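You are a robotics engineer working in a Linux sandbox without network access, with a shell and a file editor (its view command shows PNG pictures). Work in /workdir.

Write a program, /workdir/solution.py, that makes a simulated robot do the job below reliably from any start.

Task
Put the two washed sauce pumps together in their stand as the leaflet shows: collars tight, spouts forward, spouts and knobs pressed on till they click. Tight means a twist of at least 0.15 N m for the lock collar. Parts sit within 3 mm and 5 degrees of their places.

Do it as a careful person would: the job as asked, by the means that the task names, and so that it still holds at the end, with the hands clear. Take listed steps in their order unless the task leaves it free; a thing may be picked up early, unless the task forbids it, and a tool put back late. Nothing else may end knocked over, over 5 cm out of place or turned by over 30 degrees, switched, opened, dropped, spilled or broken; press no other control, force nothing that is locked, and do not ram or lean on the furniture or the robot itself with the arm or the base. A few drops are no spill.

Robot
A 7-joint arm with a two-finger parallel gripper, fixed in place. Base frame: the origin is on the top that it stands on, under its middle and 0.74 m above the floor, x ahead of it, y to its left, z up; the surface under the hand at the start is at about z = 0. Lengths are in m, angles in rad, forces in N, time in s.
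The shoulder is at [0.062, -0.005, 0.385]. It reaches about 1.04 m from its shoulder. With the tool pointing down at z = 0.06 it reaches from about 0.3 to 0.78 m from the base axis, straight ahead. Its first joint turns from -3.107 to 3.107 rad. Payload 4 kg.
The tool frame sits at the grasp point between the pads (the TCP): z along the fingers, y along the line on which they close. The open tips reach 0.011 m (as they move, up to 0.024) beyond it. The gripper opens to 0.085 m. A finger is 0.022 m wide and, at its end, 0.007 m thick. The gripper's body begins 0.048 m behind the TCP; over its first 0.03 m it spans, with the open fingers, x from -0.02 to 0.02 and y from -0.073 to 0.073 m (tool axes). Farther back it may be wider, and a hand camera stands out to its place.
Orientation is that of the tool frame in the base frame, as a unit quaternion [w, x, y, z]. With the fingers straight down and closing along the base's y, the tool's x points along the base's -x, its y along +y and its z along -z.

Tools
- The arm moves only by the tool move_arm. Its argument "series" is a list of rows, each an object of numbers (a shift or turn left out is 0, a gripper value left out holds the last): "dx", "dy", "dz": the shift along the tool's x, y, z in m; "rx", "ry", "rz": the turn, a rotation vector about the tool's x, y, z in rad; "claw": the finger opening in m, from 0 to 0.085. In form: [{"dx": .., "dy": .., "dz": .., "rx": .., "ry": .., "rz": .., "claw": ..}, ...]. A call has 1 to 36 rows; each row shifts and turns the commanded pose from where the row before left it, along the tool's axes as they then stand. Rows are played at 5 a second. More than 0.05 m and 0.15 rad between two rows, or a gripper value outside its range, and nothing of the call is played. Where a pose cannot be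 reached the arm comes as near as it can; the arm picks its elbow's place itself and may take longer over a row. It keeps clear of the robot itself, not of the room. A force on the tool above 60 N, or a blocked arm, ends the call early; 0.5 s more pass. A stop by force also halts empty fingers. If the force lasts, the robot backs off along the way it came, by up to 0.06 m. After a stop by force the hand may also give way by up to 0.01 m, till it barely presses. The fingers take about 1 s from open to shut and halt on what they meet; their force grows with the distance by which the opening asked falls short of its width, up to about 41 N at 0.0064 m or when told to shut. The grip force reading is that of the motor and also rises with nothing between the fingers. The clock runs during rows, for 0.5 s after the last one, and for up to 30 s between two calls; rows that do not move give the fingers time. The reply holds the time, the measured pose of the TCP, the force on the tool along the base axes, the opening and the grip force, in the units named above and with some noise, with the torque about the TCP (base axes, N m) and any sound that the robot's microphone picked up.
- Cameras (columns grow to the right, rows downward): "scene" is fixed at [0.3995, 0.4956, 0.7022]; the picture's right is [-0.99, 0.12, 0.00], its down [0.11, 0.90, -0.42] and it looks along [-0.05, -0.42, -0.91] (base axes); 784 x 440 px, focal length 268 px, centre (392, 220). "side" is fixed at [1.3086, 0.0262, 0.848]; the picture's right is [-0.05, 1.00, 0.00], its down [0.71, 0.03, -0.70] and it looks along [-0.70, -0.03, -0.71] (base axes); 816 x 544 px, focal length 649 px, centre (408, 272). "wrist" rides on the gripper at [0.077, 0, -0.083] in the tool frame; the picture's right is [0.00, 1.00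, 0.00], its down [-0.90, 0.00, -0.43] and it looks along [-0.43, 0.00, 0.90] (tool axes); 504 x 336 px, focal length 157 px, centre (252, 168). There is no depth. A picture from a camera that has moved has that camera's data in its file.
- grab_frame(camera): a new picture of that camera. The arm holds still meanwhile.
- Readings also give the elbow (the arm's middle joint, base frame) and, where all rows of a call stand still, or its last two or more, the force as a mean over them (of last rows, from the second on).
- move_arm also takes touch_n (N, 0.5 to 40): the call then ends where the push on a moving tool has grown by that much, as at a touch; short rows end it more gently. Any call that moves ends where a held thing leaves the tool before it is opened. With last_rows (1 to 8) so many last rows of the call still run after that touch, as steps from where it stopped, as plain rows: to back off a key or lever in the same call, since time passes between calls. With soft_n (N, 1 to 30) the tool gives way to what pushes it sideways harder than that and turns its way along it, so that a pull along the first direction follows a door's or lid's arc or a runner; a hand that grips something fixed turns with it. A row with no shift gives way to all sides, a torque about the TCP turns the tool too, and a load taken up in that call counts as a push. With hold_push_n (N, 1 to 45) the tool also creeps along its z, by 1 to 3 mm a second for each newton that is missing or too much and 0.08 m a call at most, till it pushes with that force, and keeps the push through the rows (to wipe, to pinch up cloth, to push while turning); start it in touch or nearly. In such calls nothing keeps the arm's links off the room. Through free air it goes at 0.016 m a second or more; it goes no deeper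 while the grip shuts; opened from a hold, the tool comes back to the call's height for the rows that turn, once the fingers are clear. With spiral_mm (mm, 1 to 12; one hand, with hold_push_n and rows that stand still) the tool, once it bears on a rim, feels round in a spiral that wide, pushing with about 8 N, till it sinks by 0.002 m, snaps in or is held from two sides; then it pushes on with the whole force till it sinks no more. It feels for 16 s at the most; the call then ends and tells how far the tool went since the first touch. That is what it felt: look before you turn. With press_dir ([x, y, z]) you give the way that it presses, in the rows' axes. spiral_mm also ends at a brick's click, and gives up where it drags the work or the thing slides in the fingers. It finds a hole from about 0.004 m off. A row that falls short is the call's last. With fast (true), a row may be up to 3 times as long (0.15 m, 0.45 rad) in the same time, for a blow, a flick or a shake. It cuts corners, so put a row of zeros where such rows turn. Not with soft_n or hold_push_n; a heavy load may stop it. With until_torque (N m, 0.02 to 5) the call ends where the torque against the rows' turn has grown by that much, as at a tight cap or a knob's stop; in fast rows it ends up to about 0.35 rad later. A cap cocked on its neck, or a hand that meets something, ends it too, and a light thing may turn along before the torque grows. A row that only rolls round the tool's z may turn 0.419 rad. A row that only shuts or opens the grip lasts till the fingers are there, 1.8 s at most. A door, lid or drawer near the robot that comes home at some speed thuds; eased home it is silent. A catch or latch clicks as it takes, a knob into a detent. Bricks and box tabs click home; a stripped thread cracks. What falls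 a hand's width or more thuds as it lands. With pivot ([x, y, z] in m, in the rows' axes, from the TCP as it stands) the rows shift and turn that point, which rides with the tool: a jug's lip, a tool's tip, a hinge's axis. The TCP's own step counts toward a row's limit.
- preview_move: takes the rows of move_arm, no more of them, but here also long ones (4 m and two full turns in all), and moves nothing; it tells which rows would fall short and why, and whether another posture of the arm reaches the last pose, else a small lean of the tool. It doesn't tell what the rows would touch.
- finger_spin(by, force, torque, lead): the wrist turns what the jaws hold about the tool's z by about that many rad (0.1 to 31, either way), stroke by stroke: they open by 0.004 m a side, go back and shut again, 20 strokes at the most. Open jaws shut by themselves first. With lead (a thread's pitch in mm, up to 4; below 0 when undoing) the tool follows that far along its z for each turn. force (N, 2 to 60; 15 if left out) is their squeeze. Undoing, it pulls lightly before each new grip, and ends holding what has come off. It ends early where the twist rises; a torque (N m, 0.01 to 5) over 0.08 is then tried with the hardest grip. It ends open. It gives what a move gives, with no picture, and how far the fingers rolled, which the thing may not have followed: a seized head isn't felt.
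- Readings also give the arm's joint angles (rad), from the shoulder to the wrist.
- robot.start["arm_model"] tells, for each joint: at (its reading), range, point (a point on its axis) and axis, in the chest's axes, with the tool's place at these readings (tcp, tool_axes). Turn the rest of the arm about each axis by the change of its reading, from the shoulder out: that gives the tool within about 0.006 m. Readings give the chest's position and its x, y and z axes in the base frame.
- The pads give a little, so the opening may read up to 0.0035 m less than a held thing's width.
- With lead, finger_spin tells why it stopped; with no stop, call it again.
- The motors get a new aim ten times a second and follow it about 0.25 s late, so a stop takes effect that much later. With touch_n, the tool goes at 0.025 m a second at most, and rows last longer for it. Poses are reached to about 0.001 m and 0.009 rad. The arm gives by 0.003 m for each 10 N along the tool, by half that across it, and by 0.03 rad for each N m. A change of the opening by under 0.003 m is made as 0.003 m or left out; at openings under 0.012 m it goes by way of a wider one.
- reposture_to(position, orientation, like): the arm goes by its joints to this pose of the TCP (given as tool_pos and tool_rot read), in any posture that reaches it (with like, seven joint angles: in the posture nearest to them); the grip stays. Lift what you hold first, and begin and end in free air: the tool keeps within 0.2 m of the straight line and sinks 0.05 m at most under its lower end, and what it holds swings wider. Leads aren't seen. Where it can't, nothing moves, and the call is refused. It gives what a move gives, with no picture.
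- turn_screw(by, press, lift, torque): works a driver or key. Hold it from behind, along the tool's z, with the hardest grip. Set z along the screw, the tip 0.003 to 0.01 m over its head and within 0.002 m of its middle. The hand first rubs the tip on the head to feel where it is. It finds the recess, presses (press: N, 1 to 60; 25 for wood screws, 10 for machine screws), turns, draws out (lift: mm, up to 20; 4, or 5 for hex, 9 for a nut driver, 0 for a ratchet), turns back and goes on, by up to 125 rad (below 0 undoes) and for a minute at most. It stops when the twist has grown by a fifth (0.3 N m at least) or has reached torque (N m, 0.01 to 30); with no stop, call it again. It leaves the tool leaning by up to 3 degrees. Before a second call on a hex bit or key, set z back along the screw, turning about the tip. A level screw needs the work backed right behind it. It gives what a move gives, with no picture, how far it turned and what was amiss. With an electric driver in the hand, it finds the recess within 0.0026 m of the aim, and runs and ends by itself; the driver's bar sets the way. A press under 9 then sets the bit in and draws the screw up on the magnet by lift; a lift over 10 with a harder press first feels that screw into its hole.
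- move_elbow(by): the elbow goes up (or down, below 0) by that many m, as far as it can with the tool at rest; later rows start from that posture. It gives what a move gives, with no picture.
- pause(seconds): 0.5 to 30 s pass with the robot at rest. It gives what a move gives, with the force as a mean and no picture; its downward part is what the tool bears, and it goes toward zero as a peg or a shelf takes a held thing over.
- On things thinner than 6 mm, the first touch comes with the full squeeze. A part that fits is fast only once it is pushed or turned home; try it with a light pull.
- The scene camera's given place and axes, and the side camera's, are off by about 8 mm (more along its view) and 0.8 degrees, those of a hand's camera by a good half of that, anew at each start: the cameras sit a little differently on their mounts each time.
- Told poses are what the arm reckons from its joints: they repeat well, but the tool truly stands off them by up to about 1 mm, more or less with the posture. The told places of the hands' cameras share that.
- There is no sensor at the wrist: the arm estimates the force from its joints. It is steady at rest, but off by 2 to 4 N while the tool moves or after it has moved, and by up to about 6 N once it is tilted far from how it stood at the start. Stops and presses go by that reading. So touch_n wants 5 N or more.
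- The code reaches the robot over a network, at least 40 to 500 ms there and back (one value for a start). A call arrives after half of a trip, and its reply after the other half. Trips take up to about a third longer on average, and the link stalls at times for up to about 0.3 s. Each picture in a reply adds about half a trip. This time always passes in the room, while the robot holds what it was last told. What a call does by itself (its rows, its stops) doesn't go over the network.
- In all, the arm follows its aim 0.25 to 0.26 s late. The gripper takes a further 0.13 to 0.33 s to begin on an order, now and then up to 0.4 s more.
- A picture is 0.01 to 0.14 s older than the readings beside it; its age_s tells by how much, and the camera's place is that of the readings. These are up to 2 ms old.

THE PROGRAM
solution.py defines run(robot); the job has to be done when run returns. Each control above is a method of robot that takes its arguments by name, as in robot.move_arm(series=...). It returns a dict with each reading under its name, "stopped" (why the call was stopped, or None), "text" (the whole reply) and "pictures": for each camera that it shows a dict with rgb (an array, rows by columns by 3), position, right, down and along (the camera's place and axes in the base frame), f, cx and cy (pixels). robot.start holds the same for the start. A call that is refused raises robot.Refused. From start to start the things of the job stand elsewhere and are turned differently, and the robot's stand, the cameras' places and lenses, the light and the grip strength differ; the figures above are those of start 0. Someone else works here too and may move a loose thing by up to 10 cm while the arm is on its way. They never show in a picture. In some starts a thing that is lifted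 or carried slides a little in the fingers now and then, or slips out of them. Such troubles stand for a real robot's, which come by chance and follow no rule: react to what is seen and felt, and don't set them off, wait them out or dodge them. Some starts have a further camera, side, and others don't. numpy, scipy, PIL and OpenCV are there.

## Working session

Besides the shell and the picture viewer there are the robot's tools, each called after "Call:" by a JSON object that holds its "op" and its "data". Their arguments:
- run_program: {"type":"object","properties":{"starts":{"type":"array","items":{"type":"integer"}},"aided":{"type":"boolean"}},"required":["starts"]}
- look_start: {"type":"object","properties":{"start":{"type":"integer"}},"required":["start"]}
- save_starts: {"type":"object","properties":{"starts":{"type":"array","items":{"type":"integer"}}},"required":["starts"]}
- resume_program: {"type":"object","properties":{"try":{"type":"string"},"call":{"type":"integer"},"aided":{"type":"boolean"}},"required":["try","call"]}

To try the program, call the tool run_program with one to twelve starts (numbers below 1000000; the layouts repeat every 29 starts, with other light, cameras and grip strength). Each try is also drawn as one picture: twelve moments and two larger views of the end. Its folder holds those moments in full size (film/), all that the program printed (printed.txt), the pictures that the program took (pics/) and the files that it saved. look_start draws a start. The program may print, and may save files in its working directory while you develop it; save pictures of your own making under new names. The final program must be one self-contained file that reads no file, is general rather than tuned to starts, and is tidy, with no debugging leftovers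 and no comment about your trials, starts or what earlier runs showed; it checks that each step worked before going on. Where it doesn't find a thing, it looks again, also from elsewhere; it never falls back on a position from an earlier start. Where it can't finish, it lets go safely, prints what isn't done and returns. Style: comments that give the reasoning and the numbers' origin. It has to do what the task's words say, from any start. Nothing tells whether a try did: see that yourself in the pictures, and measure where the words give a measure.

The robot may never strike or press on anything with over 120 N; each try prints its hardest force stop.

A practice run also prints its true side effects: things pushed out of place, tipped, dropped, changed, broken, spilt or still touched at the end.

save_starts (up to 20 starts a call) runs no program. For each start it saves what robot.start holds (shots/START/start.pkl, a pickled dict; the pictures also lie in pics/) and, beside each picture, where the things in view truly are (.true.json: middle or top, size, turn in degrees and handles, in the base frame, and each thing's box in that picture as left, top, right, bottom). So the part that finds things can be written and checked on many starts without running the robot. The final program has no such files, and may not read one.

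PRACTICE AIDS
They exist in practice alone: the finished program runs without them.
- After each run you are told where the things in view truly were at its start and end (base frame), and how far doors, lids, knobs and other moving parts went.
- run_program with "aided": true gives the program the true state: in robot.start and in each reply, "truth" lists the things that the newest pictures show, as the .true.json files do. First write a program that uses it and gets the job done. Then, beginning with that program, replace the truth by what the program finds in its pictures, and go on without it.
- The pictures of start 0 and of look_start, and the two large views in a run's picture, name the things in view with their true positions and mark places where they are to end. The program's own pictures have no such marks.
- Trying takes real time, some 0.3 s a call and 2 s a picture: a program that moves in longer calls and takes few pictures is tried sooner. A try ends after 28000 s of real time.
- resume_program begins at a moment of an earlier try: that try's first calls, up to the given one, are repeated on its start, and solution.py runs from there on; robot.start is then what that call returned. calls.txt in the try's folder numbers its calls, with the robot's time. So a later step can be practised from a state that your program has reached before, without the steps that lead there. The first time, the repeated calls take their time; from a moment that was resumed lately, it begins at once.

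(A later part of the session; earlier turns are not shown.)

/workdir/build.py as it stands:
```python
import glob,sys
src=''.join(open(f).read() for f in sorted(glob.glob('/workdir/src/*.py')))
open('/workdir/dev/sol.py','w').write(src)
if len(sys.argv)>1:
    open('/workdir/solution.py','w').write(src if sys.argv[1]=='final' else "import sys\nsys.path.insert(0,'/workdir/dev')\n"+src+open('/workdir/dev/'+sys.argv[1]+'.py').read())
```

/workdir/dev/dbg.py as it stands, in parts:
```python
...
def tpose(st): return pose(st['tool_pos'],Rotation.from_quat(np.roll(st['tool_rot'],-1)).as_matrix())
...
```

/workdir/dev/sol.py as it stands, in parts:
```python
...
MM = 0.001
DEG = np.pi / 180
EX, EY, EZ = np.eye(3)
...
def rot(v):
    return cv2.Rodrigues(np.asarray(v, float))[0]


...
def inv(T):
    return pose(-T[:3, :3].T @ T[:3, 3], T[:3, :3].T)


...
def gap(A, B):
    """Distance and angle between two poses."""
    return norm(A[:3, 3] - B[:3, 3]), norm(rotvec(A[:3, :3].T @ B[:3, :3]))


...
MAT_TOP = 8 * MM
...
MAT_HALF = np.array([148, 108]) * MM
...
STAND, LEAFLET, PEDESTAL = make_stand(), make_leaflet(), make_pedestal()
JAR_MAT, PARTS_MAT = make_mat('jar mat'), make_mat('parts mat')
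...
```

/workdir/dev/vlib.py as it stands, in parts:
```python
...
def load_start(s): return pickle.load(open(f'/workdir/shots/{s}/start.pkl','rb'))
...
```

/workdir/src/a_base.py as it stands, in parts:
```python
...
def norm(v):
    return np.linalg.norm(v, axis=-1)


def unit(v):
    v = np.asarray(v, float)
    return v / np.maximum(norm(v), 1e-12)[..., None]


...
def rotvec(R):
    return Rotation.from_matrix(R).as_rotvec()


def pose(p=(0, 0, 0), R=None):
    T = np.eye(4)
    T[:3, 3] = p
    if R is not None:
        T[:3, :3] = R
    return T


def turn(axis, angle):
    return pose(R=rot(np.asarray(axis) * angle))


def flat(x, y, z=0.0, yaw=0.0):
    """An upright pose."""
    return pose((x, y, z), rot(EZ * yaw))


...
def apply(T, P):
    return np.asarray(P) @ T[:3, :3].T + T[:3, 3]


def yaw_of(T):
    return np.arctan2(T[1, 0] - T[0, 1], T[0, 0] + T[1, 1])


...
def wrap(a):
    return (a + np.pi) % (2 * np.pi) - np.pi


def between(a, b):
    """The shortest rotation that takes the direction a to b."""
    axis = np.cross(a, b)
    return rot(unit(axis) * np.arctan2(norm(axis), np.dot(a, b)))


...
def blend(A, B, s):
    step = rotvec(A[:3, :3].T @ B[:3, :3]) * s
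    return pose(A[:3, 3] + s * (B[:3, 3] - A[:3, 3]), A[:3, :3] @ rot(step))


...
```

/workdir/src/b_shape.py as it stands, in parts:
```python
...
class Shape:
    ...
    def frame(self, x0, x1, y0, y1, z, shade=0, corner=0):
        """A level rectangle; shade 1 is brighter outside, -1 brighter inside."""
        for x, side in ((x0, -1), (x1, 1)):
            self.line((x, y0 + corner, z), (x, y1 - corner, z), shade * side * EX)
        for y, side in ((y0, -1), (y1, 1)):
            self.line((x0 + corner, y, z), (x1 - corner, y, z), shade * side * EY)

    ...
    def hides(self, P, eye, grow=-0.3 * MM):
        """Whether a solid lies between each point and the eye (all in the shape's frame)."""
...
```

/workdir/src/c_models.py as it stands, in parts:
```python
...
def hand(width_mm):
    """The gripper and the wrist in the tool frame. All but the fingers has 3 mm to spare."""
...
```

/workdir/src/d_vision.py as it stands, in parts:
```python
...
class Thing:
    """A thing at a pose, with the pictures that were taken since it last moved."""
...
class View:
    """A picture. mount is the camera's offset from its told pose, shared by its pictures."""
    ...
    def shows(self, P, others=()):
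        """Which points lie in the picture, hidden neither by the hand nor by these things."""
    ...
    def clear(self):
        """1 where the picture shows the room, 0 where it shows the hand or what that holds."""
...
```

View /tmp/m2.jpg

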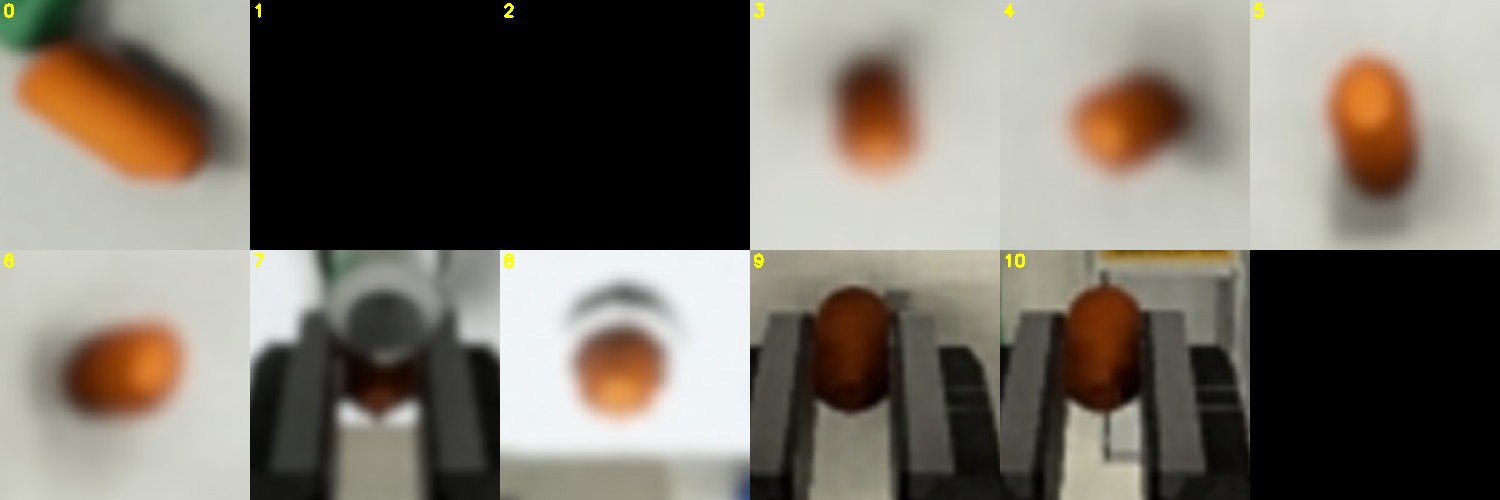

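```bash
cd /workdir
cat > src/e_arm.py <<'E'


# ---------------------------------------------------------------------------
# The arm: what it reaches, and its moves.
# ---------------------------------------------------------------------------

class Trouble(Exception):
    """A step went wrong; looking again and starting the step anew may mend it."""


# From the arm's model: the shoulder, and the lengths to elbow, wrist and TCP.
SHOULDER = np.array([0.06, 0, 0.385])
UPPER_ARM, FOREARM, HAND_LENGTH = 0.4208, 0.3143, 0.3095
# The elbow's range puts the wrist 0.244 to 0.735 m from the shoulder; some is kept to spare.
NEAREST, FARTHEST = 0.258, 0.722
DOWN = np.diag([-1.0, 1, -1])


def to_chart(T):
    """A tool pose as the arm feels it: the wrist's radius and bearing, the TCP's height, and
    the tool's roll and lean against that bearing. The last joint's stop lies at roll 0, so a
    straight line between two such points never runs into it."""
    wrist = T[:3, 3] - HAND_LENGTH * T[:3, 2] - SHOULDER
    bearing = np.arctan2(wrist[1], wrist[0])
    R = rot(-bearing * EZ) @ T[:3, :3]
    lean = between(-EZ, R[:, 2])
    roll = yaw_of(lean.T @ R @ DOWN) % (2 * np.pi)
    return np.array([norm(wrist[:2]), bearing, T[2, 3], roll, *cv2.Rodrigues(lean)[0][:2, 0]])


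def from_chart(point):
    """The inverse; a wrist out of reach is drawn in to the nearest radius that it has."""
    radius, bearing, height, roll = point[:4]
    R = rot(bearing * EZ) @ rot([*point[4:], 0]) @ rot(roll * EZ) @ DOWN
    rise = height - HAND_LENGTH * R[2, 2] - SHOULDER[2]
    limits = np.array([NEAREST - 4 * MM, FARTHEST + 4 * MM])
    radius = np.clip(radius, *np.sqrt(np.maximum(limits ** 2 - rise ** 2, 0)))
    p = SHOULDER + radius * np.array([np.cos(bearing), np.sin(bearing), 0]) + HAND_LENGTH * R[:, 2]
    return pose((p[0], p[1], height), R)


def strain(T):
    """How awkward tool poses are with the elbow up: 0 for easy, infinite if out of reach."""
    axis = T[..., :3, 2]
    wrist = T[..., :3, 3] - HAND_LENGTH * axis - SHOULDER
    far, out = norm(wrist), unit(wrist * (1, 1, 0))
    cosine = (UPPER_ARM ** 2 + far ** 2 - FOREARM ** 2) / (2 * UPPER_ARM * far)
    lift = (np.arcsin(wrist[..., 2] / far) + np.arccos(np.clip(cosine, -1, 1)))[..., None]
    forearm = unit(wrist - UPPER_ARM * (np.cos(lift) * out + np.sin(lift) * EZ))
    side = np.cross(EZ, out)
    Q = np.stack([np.cross(side, forearm), side, forearm], -2) @ T[..., :3, :3]
    bend = np.arccos(np.clip(Q[..., 2, 2], -1, 1))
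    # Joints 5 and 7 share the twist. With the wrist nearly straight, joint 5 need not turn.
    twist = -np.arctan2(Q[..., 1, 0] - Q[..., 0, 1], Q[..., 0, 0] + Q[..., 1, 1])
    fifth = np.arctan2(-Q[..., 1, 2], np.abs(Q[..., 0, 2]) + 0.1) * np.sign(Q[..., 0, 2])
    seventh = np.maximum(np.abs(wrap(twist - np.pi) - fifth), np.abs(wrap(twist - np.pi)))

    def ramp(value, easy, limit):
        share = np.maximum((value - easy) / (limit - easy), 0)
        return np.where(share > 1, np.inf, 2 * share ** 2)

    # Joint 6 ends at 2.04 rad and joint 7 at 3.05 rad.
    return (ramp(far, 0.67, FARTHEST) + ramp(far, 0.30, NEAREST) + ramp(bend, 1.6, 1.95)
            + ramp(seventh, 2.1, 2.8) + ramp(np.abs(fifth), 0.7, 2.2))


def shifted(T, by):
    return pose(by) @ T


def row_count(A, B, stride=0.046):
    """Rows needed between two poses: one may hold 0.05 m and 0.15 rad."""
    distance, angle = gap(A, B)
    return max(distance / stride, angle / 0.135)


def as_rows(T, poses):
    rows = []
    for goal in poses:
        step = inv(T) @ goal
        values = map(float, (*step[:3, 3], *rotvec(step[:3, :3])))
        rows.append(dict(zip(('dx', 'dy', 'dz', 'rx', 'ry', 'rz'), values)))
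        T = goal
    return rows


class Arm:
    def __init__(self, robot):
        self.robot = robot
        self.mount = np.zeros(6)
        self.read(robot.start)

    def read(self, reply):
        turned = Rotation.from_quat(np.roll(reply['tool_rot'], -1)).as_matrix()
        self.T = pose(reply['tool_pos'], turned)
        self.width = min(max(reply['gripper_width'], 0), 0.085)
        self.reply, self.stop = reply, reply['stopped'] or ''
        if 'left the tool' in self.stop:
            raise Trouble('the part slipped out of the fingers')

    def chart(self):
        """The present chart point; the last joint tells on which side of its stop it is."""
        point = to_chart(self.T)
        roll = self.reply['joint angles'][6] + np.pi
        point[3] += 2 * np.pi * round((roll - point[3]) / (2 * np.pi))
        return point

    def play(self, poses, claw=None, **options):
        """Go through poses that lie a row apart. A touch that was asked for ends it quietly."""
        for first in range(0, len(poses), 36):
            rows = as_rows(self.T, poses[first:first + 36])
            if claw is not None:
                rows[0]['claw'] = float(claw)
            self.read(self.robot.move_arm(series=rows, **options))
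            if self.stop and 'as was asked' in self.stop:
                return
            if self.stop:
                raise Trouble(f'the arm was stopped ({self.stop})')
            if any('out of reach' in key for key in self.reply):
                raise Trouble('a pose was out of reach')

    def follow(self, path, claw=None, stride=0.046, **options):
        """Go along a path from the present pose, easing in and out."""
        path = [self.T] + list(path)
        marks = np.cumsum([0] + [row_count(a, b, stride) + 1e-6 for a, b in zip(path, path[1:])])
        speeds = np.r_[0.5, np.ones(int(np.ceil(max(marks[-1] - 1.2, 0)))), 0.5, 0.2]
        places = np.interp(np.cumsum(speeds) / speeds.sum() * marks[-1], marks, range(len(path)))
        places = [(min(int(p), len(path) - 2), p) for p in places]
        self.play([blend(path[k], path[k + 1], p - k) for k, p in places], claw, **options)

    def settle(self, T):
        """A move ends about 1 mm off; small moves that follow take most of that out."""
        for _ in range(3):
            distance, angle = gap(self.T, T)
            if distance < 0.35 * MM and angle < 0.3 * DEG:
                return
            self.follow([T]) if row_count(self.T, T) > 0.2 else self.play([T])

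    def feel(self, T, force=8):
        """Creep towards a pose; whether something stopped the tool on the way."""
        count = int(np.ceil(row_count(self.T, T, 4 * MM)))
        self.play([blend(self.T, T, (k + 1) / count) for k in range(count)], touch_n=force)
        return bool(self.stop)

    def jaws(self, opening):
        self.read(self.robot.move_arm(series=[{'claw': float(opening)}]))

    def can_follow(self, path):
        """Ask the robot whether it would keep to a path; it knows its own elbow best."""
        pick = np.unique(np.linspace(0, len(path) - 1, 30).round().astype(int))
        try:
            reply = self.robot.preview_move(series=as_rows(self.T, [path[k] for k in pick]))
        except self.robot.Refused:
            return False
        return 'would fall short' not in reply

    def snap(self):
        picture = self.robot.grab_frame(camera='wrist')['pictures']['wrist']
        return View(picture, self.mount, self.T, self.width)
E
cat > src/f_room.py <<'E'


# ---------------------------------------------------------------------------
# The room: what stands where, free ways through it, and places to look from.
# ---------------------------------------------------------------------------

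# Room to spare on the way: the arm cuts corners by about a centimetre at full speed.
TRAVEL_ROOM = 18 * MM


class Obstacles:
    """Points on everything that the hand has to keep clear of, over a level floor."""

    def __init__(self, things, floor=0.0):
        self.points = np.vstack([apply(t.T, t.kind.points) for t in things])
        self.floor = floor

    def room(self, shape, corners, T, enough):
        """How far a shape at a pose is from them; more than enough is not worked out."""
        world = apply(T, corners)
        low, high = world.min(0) - enough, world.max(0) + enough
        P = self.points
        for k in (2, 0, 1):
            P = P[(P[:, k] > low[k]) & (P[:, k] < high[k])]
        least = min(world[:, 2].min() - self.floor, enough)
        return min(least, shape.distance(apply(inv(T), P)).min()) if len(P) else least

    def hand_room(self, T, width, load=None, enough=TRAVEL_ROOM):
        """The same for the hand, and for a load in it: a kind and its pose in the tool frame."""
        shape = hand(round(width / MM))
        least = self.room(shape, shape.corners, T, enough)
        if load:
            least = min(least, self.room(load[0], load[0].points, T @ load[1], enough))
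        return least


def chart_line(a, b):
    """Poses from one chart point to another, the first left out, about half a row apart."""
    change = np.abs(b - a)
    length = norm(change[:3] * (1, max(a[0], b[0]) + 0.2, 1)) + HAND_LENGTH * norm(change[4:])
    count = int(max(length / 0.025, (change[1] + change[3]) / 0.12)) + 1
    return [from_chart(a + (b - a) * (k + 1) / count) for k in range(count)]


def route(start, goal, obstacles, width, load=None):
    """The lowest free way from a chart point to a pose, or None. Low is best for a part that
    might slip."""
    end = to_chart(goal)
    # Next to its two ends the way can't have more room than they have.
    ends = [obstacles.hand_room(T, width, load) - 2 * MM for T in (from_chart(start), goal)]

    def free(poses, needed):
        return all(obstacles.hand_room(T, width, load) >= needed for T in poses)

    direct = chart_line(start, end)
    if free(direct, TRAVEL_ROOM - 2 * MM):
        return direct[:-1] + [goal]
    for height in np.arange(max(start[2], end[2]) + 1e-3, 0.56, 0.025):
        first, last = (np.r_[p[:2], height, p[3:]] for p in (start, end))
        over = chart_line(first, last)
        if free(over[len(over) // 2:] + over[:len(over) // 2], TRAVEL_ROOM - 2 * MM):
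            rise, sink = chart_line(start, first), chart_line(last, end)
            if free(rise, min(ends[0], 4 * MM)) and free(sink, min(ends[1], 4 * MM)):
                return rise + over + sink[:-1] + [goal]
            return None
    return None


def travel_cost(start, T):
    """Roughly the seconds that it takes from a chart point to a pose."""
    change = np.abs(to_chart(T) - start)
    return max(norm(change[:3] * (1, 0.5, 1)) / 0.23, (change[3] + norm(change[4:])) / 0.67)


def tool_turns():
    """Tool orientations to choose from: upright, or leaning by 20 or 40 degrees."""
    leans = [np.eye(3)] + [rot(lean * DEG * np.array([np.cos(a), np.sin(a), 0]))
                           for lean in (20, 40) for a in np.arange(8) * np.pi / 4]
    return np.array([lean @ rot(a * EZ) @ DOWN for lean in leans for a in np.arange(12) * np.pi / 6])


TOOL_TURNS = tool_turns()
# The camera's place in the tool frame, and a line of sight from it that the fingers leave
# free: 17 degrees off the tool's axis, a little above the middle of the picture.
LENS, SIGHT = np.array([0.077, 0, -0.083]), np.array([-0.29, 0, 0.957])


class Room:
    """What the robot knows of the things round it, and its moves among them."""

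    def __init__(self, robot):
        self.arm = Arm(robot)
        self.things = [Thing(PEDESTAL, np.eye(4))]
        self.views = []
        self.held, self.in_hand = None, None
        # Until the things are known, the hand keeps above the tallest, the leaflet (0.27 m).
        self.floor = 0.285

    def of(self, kind):
        return [t for t in self.things if t.kind is kind]

    def others(self, *left_out):
        return [t for t in self.things if t is not self.held and t not in left_out]

    def obstacles(self, *left_out):
        return Obstacles(self.others(*left_out), self.floor)

    def load(self):
        return self.held and (self.held.kind, self.in_hand)

    def snap(self):
        view = self.arm.snap()
        if self.held:
            self.held.T = view.tool @ self.in_hand
            view.held = Thing(self.held.kind, self.held.T)
        self.views.append(view)
        return view

    def way_to(self, T, opening=None):
        width = max(self.arm.width, opening or 0)
        return route(self.arm.chart(), T, self.obstacles(), width, self.load())

    def travel(self, T, opening=None):
        way = self.way_to(T, opening)
        if way is None:
            raise Trouble('no free way was found')
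        self.arm.follow(way, opening)

    def look_at(self, point, distance=0.2, wish=EZ, unlike=(), target=None):
        """Take a picture of a point from about that far and from about the wished direction,
        from another side than these earlier pictures."""
        toward = np.tile(-TOOL_TURNS @ SIGHT, (3, 1))
        extra = np.repeat([0, 0.06, 0.13], len(TOOL_TURNS))
        eyes = point + toward * (distance + extra)[:, None]
        poses = np.tile(np.eye(4), (len(eyes), 1, 1))
        poses[:, :3, :3] = np.tile(TOOL_TURNS, (3, 1, 1))
        poses[:, :3, 3] = eyes - poses[:, :3, :3] @ LENS
        cost = strain(poses) + 25 * extra + 12 * (1 - toward @ unit(wish)) + 3 * (1 + poses[:, 2, 2])
        for view in unlike:
            apart = np.arccos(np.clip(toward @ unit(view.T[:3, 3] - point), -1, 1))
            cost += 4 * np.maximum(1 - apart / (30 * DEG), 0)
        start, obstacles = self.arm.chart(), self.obstacles()
        order = [k for k in np.argsort(cost) if np.isfinite(cost[k])]
        order.sort(key=lambda k: cost[k] + 0.35 * travel_cost(start, poses[k]))
        blocks = [(t.kind, inv(t.T)) for t in self.others(target)]
        tries = 0
        for k in order:
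            ahead = point + 0.02 * toward[k]
            if (obstacles.hand_room(poses[k], self.arm.width, self.load()) < TRAVEL_ROOM
                    or any(kind.hides(apply(back, [ahead]), apply(back, eyes[k]))[0]
                           for kind, back in blocks)):
                continue
            way = self.way_to(poses[k])
            if way and self.arm.can_follow(way):
                self.arm.follow(way)
                return self.snap()
            tries += 1
            if tries > 10:
                break
        raise Trouble('no place to look from was found')
E
cat > src/g_find.py <<'E'


# ---------------------------------------------------------------------------
# Finding things anywhere on the table.
# ---------------------------------------------------------------------------

class Sweep:
    """Pictures laid onto level planes over a patch of the table. What lies in such a plane
    falls onto the same cells from every point of view; the rest is smeared out."""

    def __init__(self, views, frame, low, high, cell):
        self.views, self.frame, self.low, self.cell = views, frame, np.array(low), cell
        self.size = tuple(np.ceil((np.array(high) - low) / cell).astype(int))
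        x, y = np.meshgrid(*(np.arange(n) * cell for n in self.size))
        self.x, self.y = (x + low[0]).astype(np.float32), (y + low[1]).astype(np.float32)
        self.layers = {}

    def _laid(self, z, source):
        """Each picture's source on the plane, with a weight that favours near, steep sight."""
        to_frame = np.array([[self.cell, 0, self.low[0]], [0, self.cell, self.low[1]],
                             [0, 0, z], [0, 0, 1]])
        for view in self.views:
            lens = np.array([[view.f, 0, view.centre[0]], [0, view.f, view.centre[1]], [0, 0, 1]])
            H = lens @ (inv(view.T) @ self.frame @ to_frame)[:3]
            eye = apply(inv(self.frame), view.T[:3, 3]).tolist()
            rise = eye[2] - z
            weight = rise ** 4 / ((self.x - eye[0]) ** 2 + (self.y - eye[1]) ** 2 + rise ** 2) ** 3
            ahead = cv2.warpPerspective(view.clear(), H, self.size, flags=cv2.WARP_INVERSE_MAP)
            depth = (inv(view.T) @ self.frame)[2].tolist()
            weight *= ahead * (depth[0] * self.x + depth[1] * self.y + depth[2] * z + depth[3] > 0)
            yield weight, cv2.warpPerspective(source(view), H, self.size, borderMode=cv2.BORDER_REPLICATE,
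                                              flags=cv2.WARP_INVERSE_MAP | cv2.INTER_LINEAR)

    def colour(self, name, z):
        total, weights = 0, 0.05
        for weight, mask in self._laid(z, lambda view: view.mask(name)):
            total, weights = total + weight * mask, weights + weight
        return total / weights

    def edges(self, level, heading):
        """Evidence of an edge in a plane (levels are 6 mm apart) along one of 12 headings."""
        if level not in self.layers:
            total, weights = 0, 0.3
            for weight, image in self._laid(level * 6 * MM, lambda view: view.image):
                gx, gy = (cv2.Sobel(image, -1, *order, ksize=1) for order in ((1, 0), (0, 1)))
                xx, yy, xy = (cv2.transform(v, np.ones((1, 3))) for v in (gx * gx, gy * gy, gx * gy))
                # Twice the gradient's angle, so that dark on light counts like light on dark.
                # It saturates at 25 grey levels, and clutter of all headings cancels out.
                scale = weight / (xx + yy + 25 ** 2)
                total, weights = total + np.dstack([(yy - xx) * scale, -2 * xy * scale]), weights + weight
            self.layers[level] = cv2.GaussianBlur(total / weights[..., None], (0, 0), 0.6)
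        if (level, heading) not in self.layers:
            twice = 2 * heading * np.pi / 12
            along = cv2.transform(self.layers[level], np.array([[np.cos(twice), np.sin(twice)]]))
            self.layers[level, heading] = np.pad(along, self.BORDER)
        return self.layers[level, heading]

    BORDER = 40

    def match(self, kind, T):
        """For each cell, how well the kind's edges fit with the pose T moved there."""
        eye = apply(inv(T), EZ * 5)
        P, tangent, _ = kind.edges(eye)
        shown = ~kind.hides(P, eye)
        P, tangent = apply(T, P[shown]), unit(tangent[shown]) @ T[:3, :3].T
        level = np.abs(tangent[:, 2]) < 0.7
        keys = np.c_[P[:, :2] / self.cell + self.BORDER, P[:, 2] / (6 * MM),
                     np.arctan2(tangent[:, 1], tangent[:, 0]) * 12 / np.pi][level].round().astype(int)
        keys = keys[::max(1, len(keys) // 70)]
        total = np.zeros(self.size[::-1], np.float32)
        for x, y, z, heading in keys:
            total += self.edges(max(z, 0), heading % 12)[y:y + self.size[1], x:x + self.size[0]]
        return total / len(keys)

    def place(self, row, column):
        return self.frame @ flat(self.x[row, column], self.y[row, column])


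def peaks(score, apart, count):
    """Rows and columns of the highest local maxima."""
    rows, columns = np.nonzero(score == cv2.dilate(score, np.ones((2 * apart + 1,) * 2)))
    best = np.argsort(-score[rows, columns])[:count]
    return list(zip(rows[best], columns[best]))


def resting(kind, down, ground=0.0):
    """The kind lying with that side down, its middle over the origin."""
    R = between(down, -EZ) if down[2] < 0.99 else rot(np.pi * EX)
    middle = R @ kind.middle
    return pose((-middle[0], -middle[1], ground - (kind.points @ R[2]).min()), R)


# The mats' middles in the frame of the stand (x forward). They may lie some cm off these.
MAT_PLACES = {PARTS_MAT: (0.0, 0.245), JAR_MAT: (0.0, -0.235)}


def find_bench(views):
    """The stand's frame, roughly, from the two green mats at its sides; and the share of the
    less visible mat that shows."""
    sweep = Sweep(views, np.eye(4), (-0.6, -1.1), (1.2, 1.1), 0.01)
    green = (sweep.colour('green', MAT_TOP) > 0.2).astype(np.float32)
    x, y = np.meshgrid(*[np.arange(-45, 46) * 0.01] * 2)
    best = (-1, None, 0)
    for yaw in np.arange(0, 360, 5) * DEG:
        ahead, left = np.cos(yaw) * x + np.sin(yaw) * y, np.cos(yaw) * y - np.sin(yaw) * x
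        shares = []
        for place in MAT_PLACES.values():
            mat = (np.abs(ahead - place[0]) < MAT_HALF[0]) & (np.abs(left - place[1]) < MAT_HALF[1])
            shares.append(cv2.filter2D(green, -1, (mat / mat.sum()).astype(np.float32),
                                       borderType=cv2.BORDER_CONSTANT))
        # The stand faces the table's front, and so away from the robot.
        score = (shares[0] + shares[1]) * (np.cos(yaw) * sweep.x + np.sin(yaw) * sweep.y > 0)
        cell = np.unravel_index(score.argmax(), score.shape)
        if score[cell] > best[0]:
            best = (score[cell], sweep.place(*cell) @ flat(0, 0, 0, yaw), min(s[cell] for s in shares))
    return best[1:]
E
cat > /tmp/a.py <<'E'
import sys; sys.path.insert(0,'/workdir/dev')
from dbg import *
import time
W=pickle.load(open('/workdir/dev/W.pkl','rb'))
for s in range(40):
    st=load_start(s); P=st['pictures']; T=tpose(st)
    vs=[View(P['scene'],np.zeros(6)),View(P['wrist'],np.zeros(6),T,0.085)]
    t0=time.time(); F,sh=find_bench(vs); E=inv(W[s%29])@F
    cam=inv(T)@vs[1].told
    print(s,np.round(E[:2,3]*1000),round(yaw_of(E)/DEG),'%.2f'%sh,np.round(cam[:3,3]*1000,1),round(vs[1].f),np.round(T[:3,3],2),'%.1f'%strain(T),end=' | ' if s%2==0 else '\n')
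E
python3 build.py; python3 /tmp/a.py
```

```text
0 [ 3. -6.] 0 0.53 [ 78.5  -0.4 -82.5] 157 [ 0.55 -0.05  0.28] inf | 1 [2. 1.] 0 0.75 [ 75.6  -0.1 -82.2] 157 [0.42 0.34 0.32] 0.3
2 [  3. -30.] 0 0.77 [ 75.8   1.1 -82.2] 157 [ 0.51 -0.2   0.32] 1.6 | 3 [2. 1.] 0 0.67 [ 76.1  -1.2 -82.6] 157 [ 0.54 -0.06  0.28] inf
4 [2. 8.] 0 0.63 [ 75.    0.7 -82.3] 157 [0.35 0.31 0.28] 0.2 | 5 [ 2. -6.] 0 0.59 [ 75.5   1.2 -82.4] 157 [0.45 0.31 0.3 ] 0.5
6 [-12.  14.] -4 0.55 [ 76.4  -1.1 -82.2] 157 [0.5 0.2 0.3] 1.6 | 7 [9. 8.] 0 0.76 [ 77.9  -0.3 -82.6] 157 [ 0.52 -0.15  0.33] inf
8 [9. 1.] 0 0.61 [ 78.4   0.7 -82.6] 157 [ 0.59 -0.1   0.26] inf | 9 [15. 15.] 0 0.57 [ 75.8   0.6 -82.4] 157 [0.22 0.36 0.3 ] 0.0
10 [9. 8.] 0 0.86 [ 77.5   1.4 -82.4] 157 [0.41 0.18 0.35] 1.3 | 11 [2. 1.] 0 0.78 [ 75.8   0.6 -82.8] 157 [ 0.37 -0.24  0.29] 0.6
12 [ 2. -6.] 0 0.53 [ 75.8  -1.  -82.2] 157 [ 0.46 -0.28  0.33] 0.8 | 13 [15. 28.] -1 0.64 [ 76.8  -1.3 -82.2] 157 [ 0.49 -0.24  0.35] 1.1
14 [ -7. -20.] -5 0.85 [ 75.1   0.4 -82.3] 157 [ 0.26 -0.33  0.31] 0.0 | 15 [9. 8.] 0 0.29 [ 75.1  -0.5 -82.6] 157 [0.54 0.04 0.35] inf
16 [2. 1.] 0 0.86 [ 75.2  -0.3 -82.3] 157 [0.33 0.3  0.28] 0.2 | 17 [  2. -13.] 0 0.45 [ 78.2  -1.3 -82.1] 157 [0.37 0.4  0.28] 0.1
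18 [9. 1.] 0 0.79 [ 76.2   1.1 -82.5] 157 [ 0.52 -0.06  0.28] inf | 19 [2. 1.] 0 0.84 [ 78.7  -0.6 -82.1] 157 [0.49 0.14 0.3 ] inf
20 [9. 0.] 0 0.66 [ 77.5   1.6 -82.1] 157 [0.47 0.19 0.33] 1.5 | 21 [ 5. -4.] 0 0.59 [ 75.8   0.2 -82.4] 157 [ 0.41 -0.25  0.26] 0.8
22 [16.  8.] 0 0.40 [ 77.2   1.5 -82.3] 157 [0.37 0.28 0.3 ] 0.4 | 23 [ 13. -30.] 0 0.79 [ 78.    1.  -82.2] 157 [0.54 0.02 0.29] inf
24 [16.  1.] 0 0.56 [ 75.7   1.1 -82.4] 157 [0.38 0.25 0.28] 0.6 | 25 [8. 8.] 0 0.62 [ 76.9  -0.7 -82.1] 157 [ 0.58 -0.13  0.26] inf
26 [-5. -6.] 0 0.67 [ 76.   -1.7 -82.5] 157 [ 0.47 -0.26  0.3 ] 1.0 | 27 [-5.  8.] 0 0.50 [ 76.6   1.3 -82.4] 157 [0.49 0.17 0.27] 1.8
28 [ -5. -13.] 0 0.72 [ 75.9  -1.3 -82.5] 157 [0.53 0.13 0.27] inf | 29 [10.  1.] 0 0.62 [ 77.6  -1.1 -82.4] 157 [ 0.52 -0.15  0.33] inf
30 [16.  1.] 0 0.42 [ 76.    1.3 -80.8] 157 [0.51 0.18 0.3 ] 1.8 | 31 [3. 0.] 0 0.67 [ 75.4  -0.6 -82.4] 157 [ 0.51 -0.2   0.33] 1.6
32 [ 9. -6.] 0 0.79 [ 78.2   1.2 -82.3] 157 [0.51 0.18 0.35] 1.8 | 33 [-12.   8.] -5 0.60 [ 78.   -0.9 -82.6] 157 [0.5  0.25 0.32] 1.1
34 [2. 8.] 0 0.57 [ 76.9   1.3 -82.7] 157 [0.42 0.16 0.27] 1.6 | 35 [-19.   8.] -4 0.72 [ 75.9  -1.2 -82.2] 157 [ 0.45 -0.32  0.35] 0.5
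36 [16.  1.] 0 0.72 [ 75.    0.4 -82.3] 157 [ 0.5  -0.21  0.3 ] 1.4 | 37 [  9. -13.] 5 0.74 [ 76.7  -1.3 -82.3] 157 [ 0.47 -0.27  0.36] 0.9
38 [30.  1.] 0 0.64 [ 75.2  -0.5 -82.4] 157 [0.53 0.15 0.35] inf | 39 [16.  1.] 0 0.87 [ 78.3   0.6 -82.3] 157 [0.5  0.03 0.34] inf
```

```bash
cd /workdir; cat > src/h_survey.py <<'E'


# ---------------------------------------------------------------------------
# The survey: one look over the whole bench.
# ---------------------------------------------------------------------------

def look_round(room):
    """Find the bench, and take pictures of all of it from above."""
    arm = room.arm
    start = arm.robot.start['pictures']
    views = [View(p, np.zeros(6), *((arm.T, arm.width) if name == 'wrist' else ()))
             for name, p in start.items()]
    arm.follow([shifted(arm.T, EZ * max(0.34 - arm.T[2, 3], 0.01))], 0.085)
    frame, share = find_bench(views)
    for bearing in (0, 45, -45, 90, -90):
        if share > 0.3:
            break
        views.append(room.look_at(rot(bearing * DEG * EZ) @ EX * 0.5, 0.45))
        frame, share = find_bench(views)
    if share < 0.3:
        raise Trouble('the two green mats were not found')
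    # Two rows of pictures, a fifth of a metre apart, so that each spot shows in several. The
    # hand is turned differently for the rows, which lays bare how the camera is mounted.
    ys = np.array([-0.42, -0.21, 0, 0.21, 0.42]) * np.sign(apply(inv(frame), arm.T[:3, 3])[1] or 1) * -1
    stops = [(0.08, y, EX) for y in ys] + [(-0.13, y, EY * np.sign(y + 0.01)) for y in ys[::-1]]
    for x, y, side in stops:
        room.look_at(apply(frame, (x, y, 0)), 0.39, frame[:3, :3] @ (EZ + 0.35 * side))
    return frame
E
cat > dev/collect.py <<'E'

import pickle,time
class Spy:
    def __init__(s,r): s.r=r; s.log=[]; s.start=r.start; s.Refused=r.Refused
    def __getattr__(s,n):
        def f(**k):
            out=getattr(s.r,n)(**k); s.log.append((n,k,out)); return out
        return f
def run(robot):
    robot=Spy(robot); t0=time.time()
    room=Room(robot)
    try: frame=look_round(room)
    finally: pickle.dump((robot.start,robot.log),open('log.pkl','wb'))
    print('%.0f s'%(time.time()-t0),sum(n=='preview_move' for n,_,_ in robot.log),'previews; lowest elbow',min(o['elbow'][2] for n,_,o in robot.log if 'elbow' in o))
E
python3 build.py collect
```

```text
(no output)
```

Call:
{"op": "run_program", "data": {"starts": [0,2,6,9,12,23], "aided": true}}

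```text
start 0: the program ran to its end; ended at 28 s after 31 calls; force stops 0; side effects: none; picture: runs/017_start0/film.png
truly, at the start (base frame, m): sauce jar middle [0.313, -0.343, 0.06], turned -44.0 degrees; pump cover middle [0.16, -0.207, 0.055], turned 79.0 degrees; valve ball middle [0.518, 0.449, 0.009], turned -45.0 degrees; pump plunger middle [0.542, 0.203, 0.077], turned -135.0 degrees; portion ring middle [0.618, -0.052, 0.008], turned 85.0 degrees; outlet valve middle [0.722, 0.09, 0.019], turned 140.0 degrees; sauce jar middle [0.433, -0.141, 0.062], turned 31.0 degrees; pump cover middle [0.307, -0.024, 0.063], turned -115.0 degrees; valve ball middle [0.506, 0.222, 0.017], turned -67.0 degrees; pump plunger middle [0.584, 0.245, 0.077], turned -135.0 degrees; portion ring middle [0.39, 0.079, 0.008], turned -1.0 degrees; outlet valve middle [0.807, 0.073, 0.011], turned -91.0 degrees; lock collar middle [0.712, 0.147, 0.017], turned -135.0 degrees; ketchup knob middle [0.764, 0.198, 0.021], turned -135.0 degrees; sauce spout middle [0.628, 0.281, 0.04], turned 45.0 degrees; lock collar middle [0.677, 0.212, 0.017], turned -179.0 degrees
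truly, at the end (base frame, m): sauce jar middle [0.313, -0.343, 0.06], turned -44.0 degrees; pump cover middle [0.16, -0.207, 0.055], turned 79.0 degrees; valve ball middle [0.518, 0.449, 0.009], turned -45.0 degrees; pump plunger middle [0.542, 0.203, 0.077], turned -135.0 degrees; portion ring middle [0.618, -0.052, 0.008], turned 85.0 degrees; outlet valve middle [0.722, 0.09, 0.019], turned 140.0 degrees; sauce jar middle [0.433, -0.141, 0.062], turned 31.0 degrees; pump cover middle [0.307, -0.024, 0.063], turned -115.0 degrees; valve ball middle [0.506, 0.222, 0.017], turned -67.0 degrees; pump plunger middle [0.584, 0.245, 0.077], turned -135.0 degrees; portion ring middle [0.39, 0.079, 0.008], turned -1.0 degrees; outlet valve middle [0.807, 0.073, 0.011], turned -91.0 degrees; lock collar middle [0.712, 0.147, 0.017], turned -135.0 degrees; ketchup knob middle [0.764, 0.198, 0.021], turned -135.0 degrees; sauce spout middle [0.628, 0.281, 0.04], turned 45.0 degrees; lock collar middle [0.677, 0.212, 0.017], turned -179.0 degrees
20 s 10 previews; lowest elbow 0.6438

start 2: the program ran to its end; ended at 36 s after 31 calls; force stops 0; side effects: none; picture: runs/017_start2/film.png
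truly, at the start (base frame, m): sauce jar middle [0.323, -0.813, 0.058], turned -80.0 degrees; pump cover middle [0.529, -0.478, 0.055], turned -77.0 degrees; valve ball middle [0.331, -0.183, 0.017], turned -15.0 degrees; pump plunger middle [0.29, -0.223, 0.077], turned -90.0 degrees; portion ring middle [0.268, -0.366, 0.008], turned 52.0 degrees; outlet valve middle [0.558, -0.315, 0.011], turned 74.0 degrees; sauce jar middle [0.486, -0.802, 0.061], turned -69.0 degrees; pump cover middle [0.318, -0.604, 0.063], turned 84.0 degrees; valve ball middle [0.559, -0.003, 0.009], turned -104.0 degrees; pump plunger middle [0.29, -0.164, 0.077], turned -90.0 degrees; portion ring middle [0.309, -0.095, 0.016], turned -32.0 degrees; outlet valve middle [0.355, -0.27, 0.011], turned 128.0 degrees; lock collar middle [0.45, -0.143, 0.017], turned -90.0 degrees; ketchup knob middle [0.45, -0.07, 0.021], turned -90.0 degrees; sauce spout middle [0.427, -0.014, 0.015], turned 121.0 degrees; lock collar middle [0.378, -0.137, 0.017], turned -90.0 degrees
truly, at the end (base frame, m): sauce jar middle [0.323, -0.813, 0.058], turned -80.0 degrees; pump cover middle [0.529, -0.478, 0.055], turned -77.0 degrees; valve ball middle [0.331, -0.183, 0.017], turned -15.0 degrees; pump plunger middle [0.29, -0.223, 0.077], turned -90.0 degrees; portion ring middle [0.268, -0.366, 0.008], turned 52.0 degrees; outlet valve middle [0.558, -0.315, 0.011], turned 74.0 degrees; sauce jar middle [0.486, -0.802, 0.061], turned -69.0 degrees; pump cover middle [0.318, -0.604, 0.063], turned 84.0 degrees; valve ball middle [0.559, -0.003, 0.009], turned -104.0 degrees; pump plunger middle [0.29, -0.164, 0.077], turned -90.0 degrees; portion ring middle [0.309, -0.095, 0.016], turned -32.0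 degrees; outlet valve middle [0.355, -0.27, 0.011], turned 128.0 degrees; lock collar middle [0.45, -0.143, 0.017], turned -90.0 degrees; ketchup knob middle [0.45, -0.07, 0.021], turned -90.0 degrees; sauce spout middle [0.427, -0.014, 0.015], turned 121.0 degrees; lock collar middle [0.378, -0.137, 0.017], turned -90.0 degrees
23 s 10 previews; lowest elbow 0.6209

start 6: the program ran to its end; ended at 27 s after 31 calls; force stops 0; side effects: none; picture: runs/017_start6/film.png
truly, at the start (base frame, m): sauce jar middle [0.856, -0.201, 0.06], turned 3.0 degrees; pump cover middle [0.769, -0.355, 0.055], turned 158.0 degrees; valve ball middle [0.563, 0.139, 0.009], turned -54.0 degrees; pump plunger middle [0.379, 0.036, 0.077], turned -41.0 degrees; portion ring middle [0.248, 0.19, 0.013], turned -150.0 degrees; outlet valve middle [0.675, 0.094, 0.011], turned -10.0 degrees; sauce jar middle [0.779, -0.069, 0.062], turned -17.0 degrees; pump cover middle [0.616, -0.185, 0.063], turned 139.0 degrees; valve ball middle [0.712, 0.114, 0.009], turned -7.0 degrees; pump plunger middle [0.334, 0.074, 0.077], turned -41.0 degrees; portion ring middle [0.432, -0.04, 0.008], turned 123.0 degrees; outlet valve middle [0.448, 0.046, 0.007], turned 51.0 degrees; lock collar middle [0.423, 0.21, 0.017], turned -41.0 degrees; ketchup knob middle [0.367, 0.257, 0.021], turned -41.0 degrees; sauce spout middle [0.295, 0.115, 0.04], turned 139.0 degrees; lock collar middle [0.371, 0.159, 0.017], turned -41.0 degrees
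truly, at the end (base frame, m): sauce jar middle [0.856, -0.201, 0.06], turned 3.0 degrees; pump cover middle [0.769, -0.355, 0.055], turned 158.0 degrees; valve ball middle [0.563, 0.139, 0.009], turned -54.0 degrees; pump plunger middle [0.379, 0.036, 0.077], turned -41.0 degrees; portion ring middle [0.248, 0.19, 0.013], turned -150.0 degrees; outlet valve middle [0.675, 0.094, 0.011], turned -10.0 degrees; sauce jar middle [0.779, -0.069, 0.062], turned -17.0 degrees; pump cover middle [0.616, -0.185, 0.063], turned 139.0 degrees; valve ball middle [0.712, 0.114, 0.009], turned -7.0 degrees; pump plunger middle [0.334, 0.074, 0.077], turned -41.0 degrees; portion ring middle [0.432, -0.04, 0.008], turned 123.0 degrees; outlet valve middle [0.448, 0.046, 0.007], turned 51.0 degrees; lock collar middle [0.423, 0.21, 0.017], turned -41.0 degrees; ketchup knob middle [0.367, 0.257, 0.021], turned -41.0 degrees; sauce spout middle [0.295, 0.115, 0.04], turned 139.0 degrees; lock collar middle [0.371, 0.159, 0.017], turned -41.0 degrees
19 s 10 previews; lowest elbow 0.6071

start 9: the program ran to its end; ended at 35 s after 31 calls; force stops 0; side effects: none; picture: runs/017_start9/film.png
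truly, at the start (base frame, m): sauce jar middle [0.792, 0.078, 0.058], turned 48.0 degrees; pump cover middle [0.757, -0.288, 0.063], turned 41.0 degrees; valve ball middle [0.507, -0.061, 0.009], turned 154.0 degrees; pump plunger middle [0.433, 0.048, 0.077], turned -45.0 degrees; portion ring middle [0.631, 0.223, 0.012], turned -83.0 degrees; outlet valve middle [0.374, 0.349, 0.011], turned -44.0 degrees; sauce jar middle [0.944, -0.265, 0.054], turned 113.0 degrees; pump cover middle [0.704, -0.149, 0.063], turned 133.0 degrees; valve ball middle [0.528, 0.359, 0.009], turned 130.0 degrees; pump plunger middle [0.392, 0.089, 0.077], turned -45.0 degrees; portion ring middle [0.582, 0.271, 0.013], turned -55.0 degrees; outlet valve middle [0.545, 0.083, 0.011], turned -55.0 degrees; lock collar middle [0.49, 0.217, 0.017], turned -45.0 degrees; ketchup knob middle [0.438, 0.269, 0.021], turned -45.0 degrees; sauce spout middle [0.227, 0.21, 0.013], turned 1.0 degrees; lock collar middle [0.435, 0.171, 0.017], turned -45.0 degrees
truly, at the end (base frame, m): sauce jar middle [0.792, 0.078, 0.058], turned 48.0 degrees; pump cover middle [0.757, -0.288, 0.063], turned 41.0 degrees; valve ball middle [0.507, -0.061, 0.009], turned 154.0 degrees; pump plunger middle [0.433, 0.048, 0.077], turned -45.0 degrees; portion ring middle [0.631, 0.223, 0.012], turned -83.0 degrees; outlet valve middle [0.374, 0.349, 0.011], turned -44.0 degrees; sauce jar middle [0.944, -0.265, 0.054], turned 113.0 degrees; pump cover middle [0.704, -0.149, 0.063], turned 133.0 degrees; valve ball middle [0.528, 0.359, 0.009], turned 130.0 degrees; pump plunger middle [0.392, 0.089, 0.077], turned -45.0 degrees; portion ring middle [0.582, 0.271, 0.013], turned -55.0 degrees; outlet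 valve middle [0.545, 0.083, 0.011], turned -55.0 degrees; lock collar middle [0.49, 0.217, 0.017], turned -45.0 degrees; ketchup knob middle [0.438, 0.269, 0.021], turned -45.0 degrees; sauce spout middle [0.227, 0.21, 0.013], turned 1.0 degrees; lock collar middle [0.435, 0.171, 0.017], turned -45.0 degrees
24 s 10 previews; lowest elbow 0.601

start 12: the program ran to its end; ended at 30 s after 31 calls; force stops 0; side effects: none; picture: runs/017_start12/film.png
truly, at the start (base frame, m): sauce jar middle [0.848, -0.271, 0.062], turned 91.0 degrees; pump cover middle [0.596, -0.427, 0.025], turned -148.0 degrees; valve ball middle [0.756, 0.032, 0.009], turned -99.0 degrees; pump plunger middle [0.398, 0.012, 0.077], turned -45.0 degrees; portion ring middle [0.647, 0.085, 0.008], turned 100.0 degrees; outlet valve middle [0.519, 0.069, 0.007], turned 47.0 degrees; sauce jar middle [0.778, -0.12, 0.062], turned -3.0 degrees; pump cover middle [0.675, -0.227, 0.063], turned 128.0 degrees; valve ball middle [0.469, 0.333, 0.009], turned -67.0 degrees; pump plunger middle [0.356, 0.054, 0.077], turned -45.0 degrees; portion ring middle [0.335, 0.317, 0.008], turned -25.0 degrees; outlet valve middle [0.623, 0.154, 0.011], turned -49.0 degrees; lock collar middle [0.455, 0.182, 0.017], turned -45.0 degrees; ketchup knob middle [0.403, 0.234, 0.021], turned -45.0 degrees; sauce spout middle [0.259, 0.023, 0.013], turned -176.0 degrees; lock collar middle [0.399, 0.135, 0.017], turned -45.0 degrees
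truly, at the end (base frame, m): sauce jar middle [0.848, -0.271, 0.062], turned 91.0 degrees; pump cover middle [0.596, -0.427, 0.025], turned -148.0 degrees; valve ball middle [0.756, 0.032, 0.009], turned -99.0 degrees; pump plunger middle [0.398, 0.012, 0.077], turned -45.0 degrees; portion ring middle [0.647, 0.085, 0.008], turned 100.0 degrees; outlet valve middle [0.519, 0.069, 0.007], turned 47.0 degrees; sauce jar middle [0.778, -0.12, 0.062], turned -3.0 degrees; pump cover middle [0.675, -0.227, 0.063], turned 128.0 degrees; valve ball middle [0.469, 0.333, 0.009], turned -67.0 degrees; pump plunger middle [0.356, 0.054, 0.077], turned -45.0 degrees; portion ring middle [0.335, 0.317, 0.008], turned -25.0 degrees; outlet valve middle [0.623, 0.154, 0.011], turned -49.0 degrees; lock collar middle [0.455, 0.182, 0.017], turned -45.0 degrees; ketchup knob middle [0.403, 0.234, 0.021], turned -45.0 degrees; sauce spout middle [0.259, 0.023, 0.013], turned -176.0 degrees; lock collar middle [0.399, 0.135, 0.017], turned -45.0 degrees
21 s 10 previews; lowest elbow 0.628

start 23: the program ran to its end; ended at 33 s after 31 calls; force stops 0; side effects: none; picture: runs/017_start23/film.png
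truly, at the start (base frame, m): sauce jar middle [0.278, -0.538, 0.054], turned 125.0 degrees; pump cover middle [-0.068, -0.281, 0.061], turned 101.0 degrees; valve ball middle [0.731, -0.458, 0.009], turned -126.0 degrees; pump plunger middle [0.477, -0.29, 0.077], turned 180.0 degrees; portion ring middle [0.29, -0.258, 0.008], turned 171.0 degrees; outlet valve middle [0.72, -0.516, 0.011], turned 130.0 degrees; sauce jar middle [0.042, -0.518, 0.062], turned -40.0 degrees; pump cover middle [-0.137, -0.438, 0.055], turned -18.0 degrees; valve ball middle [0.628, -0.149, 0.009], turned 106.0 degrees; pump plunger middle [0.536, -0.29, 0.077], turned 180.0 degrees; portion ring middle [0.412, -0.267, 0.008], turned -66.0 degrees; outlet valve middle [0.716, -0.439, 0.011], turned -151.0 degrees; lock collar middle [0.557, -0.45, 0.017], turned 180.0 degrees; ketchup knob middle [0.63, -0.45, 0.021], turned 180.0 degrees; sauce spout middle [0.802, -0.512, 0.013], turned -104.0 degrees; lock collar middle [0.563, -0.378, 0.017], turned 180.0 degrees
truly, at the end (base frame, m): sauce jar middle [0.278, -0.538, 0.054], turned 125.0 degrees; pump cover middle [-0.068, -0.281, 0.061], turned 101.0 degrees; valve ball middle [0.731, -0.458, 0.009], turned -126.0 degrees; pump plunger middle [0.477, -0.29, 0.077], turned 180.0 degrees; portion ring middle [0.29, -0.258, 0.008], turned 171.0 degrees; outlet valve middle [0.72, -0.516, 0.011], turned 130.0 degrees; sauce jar middle [0.042, -0.518, 0.062], turned -40.0 degrees; pump cover middle [-0.137, -0.438, 0.055], turned -18.0 degrees; valve ball middle [0.628, -0.149, 0.009], turned 106.0 degrees; pump plunger middle [0.536, -0.29, 0.077], turned 180.0 degrees; portion ring middle [0.412, -0.267, 0.008], turned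 -66.0 degrees; outlet valve middle [0.716, -0.439, 0.011], turned -151.0 degrees; lock collar middle [0.557, -0.45, 0.017], turned 180.0 degrees; ketchup knob middle [0.63, -0.45, 0.021], turned 180.0 degrees; sauce spout middle [0.802, -0.512, 0.013], turned -104.0 degrees; lock collar middle [0.563, -0.378, 0.017], turned 180.0 degrees
23 s 10 previews; lowest elbow 0.668
```

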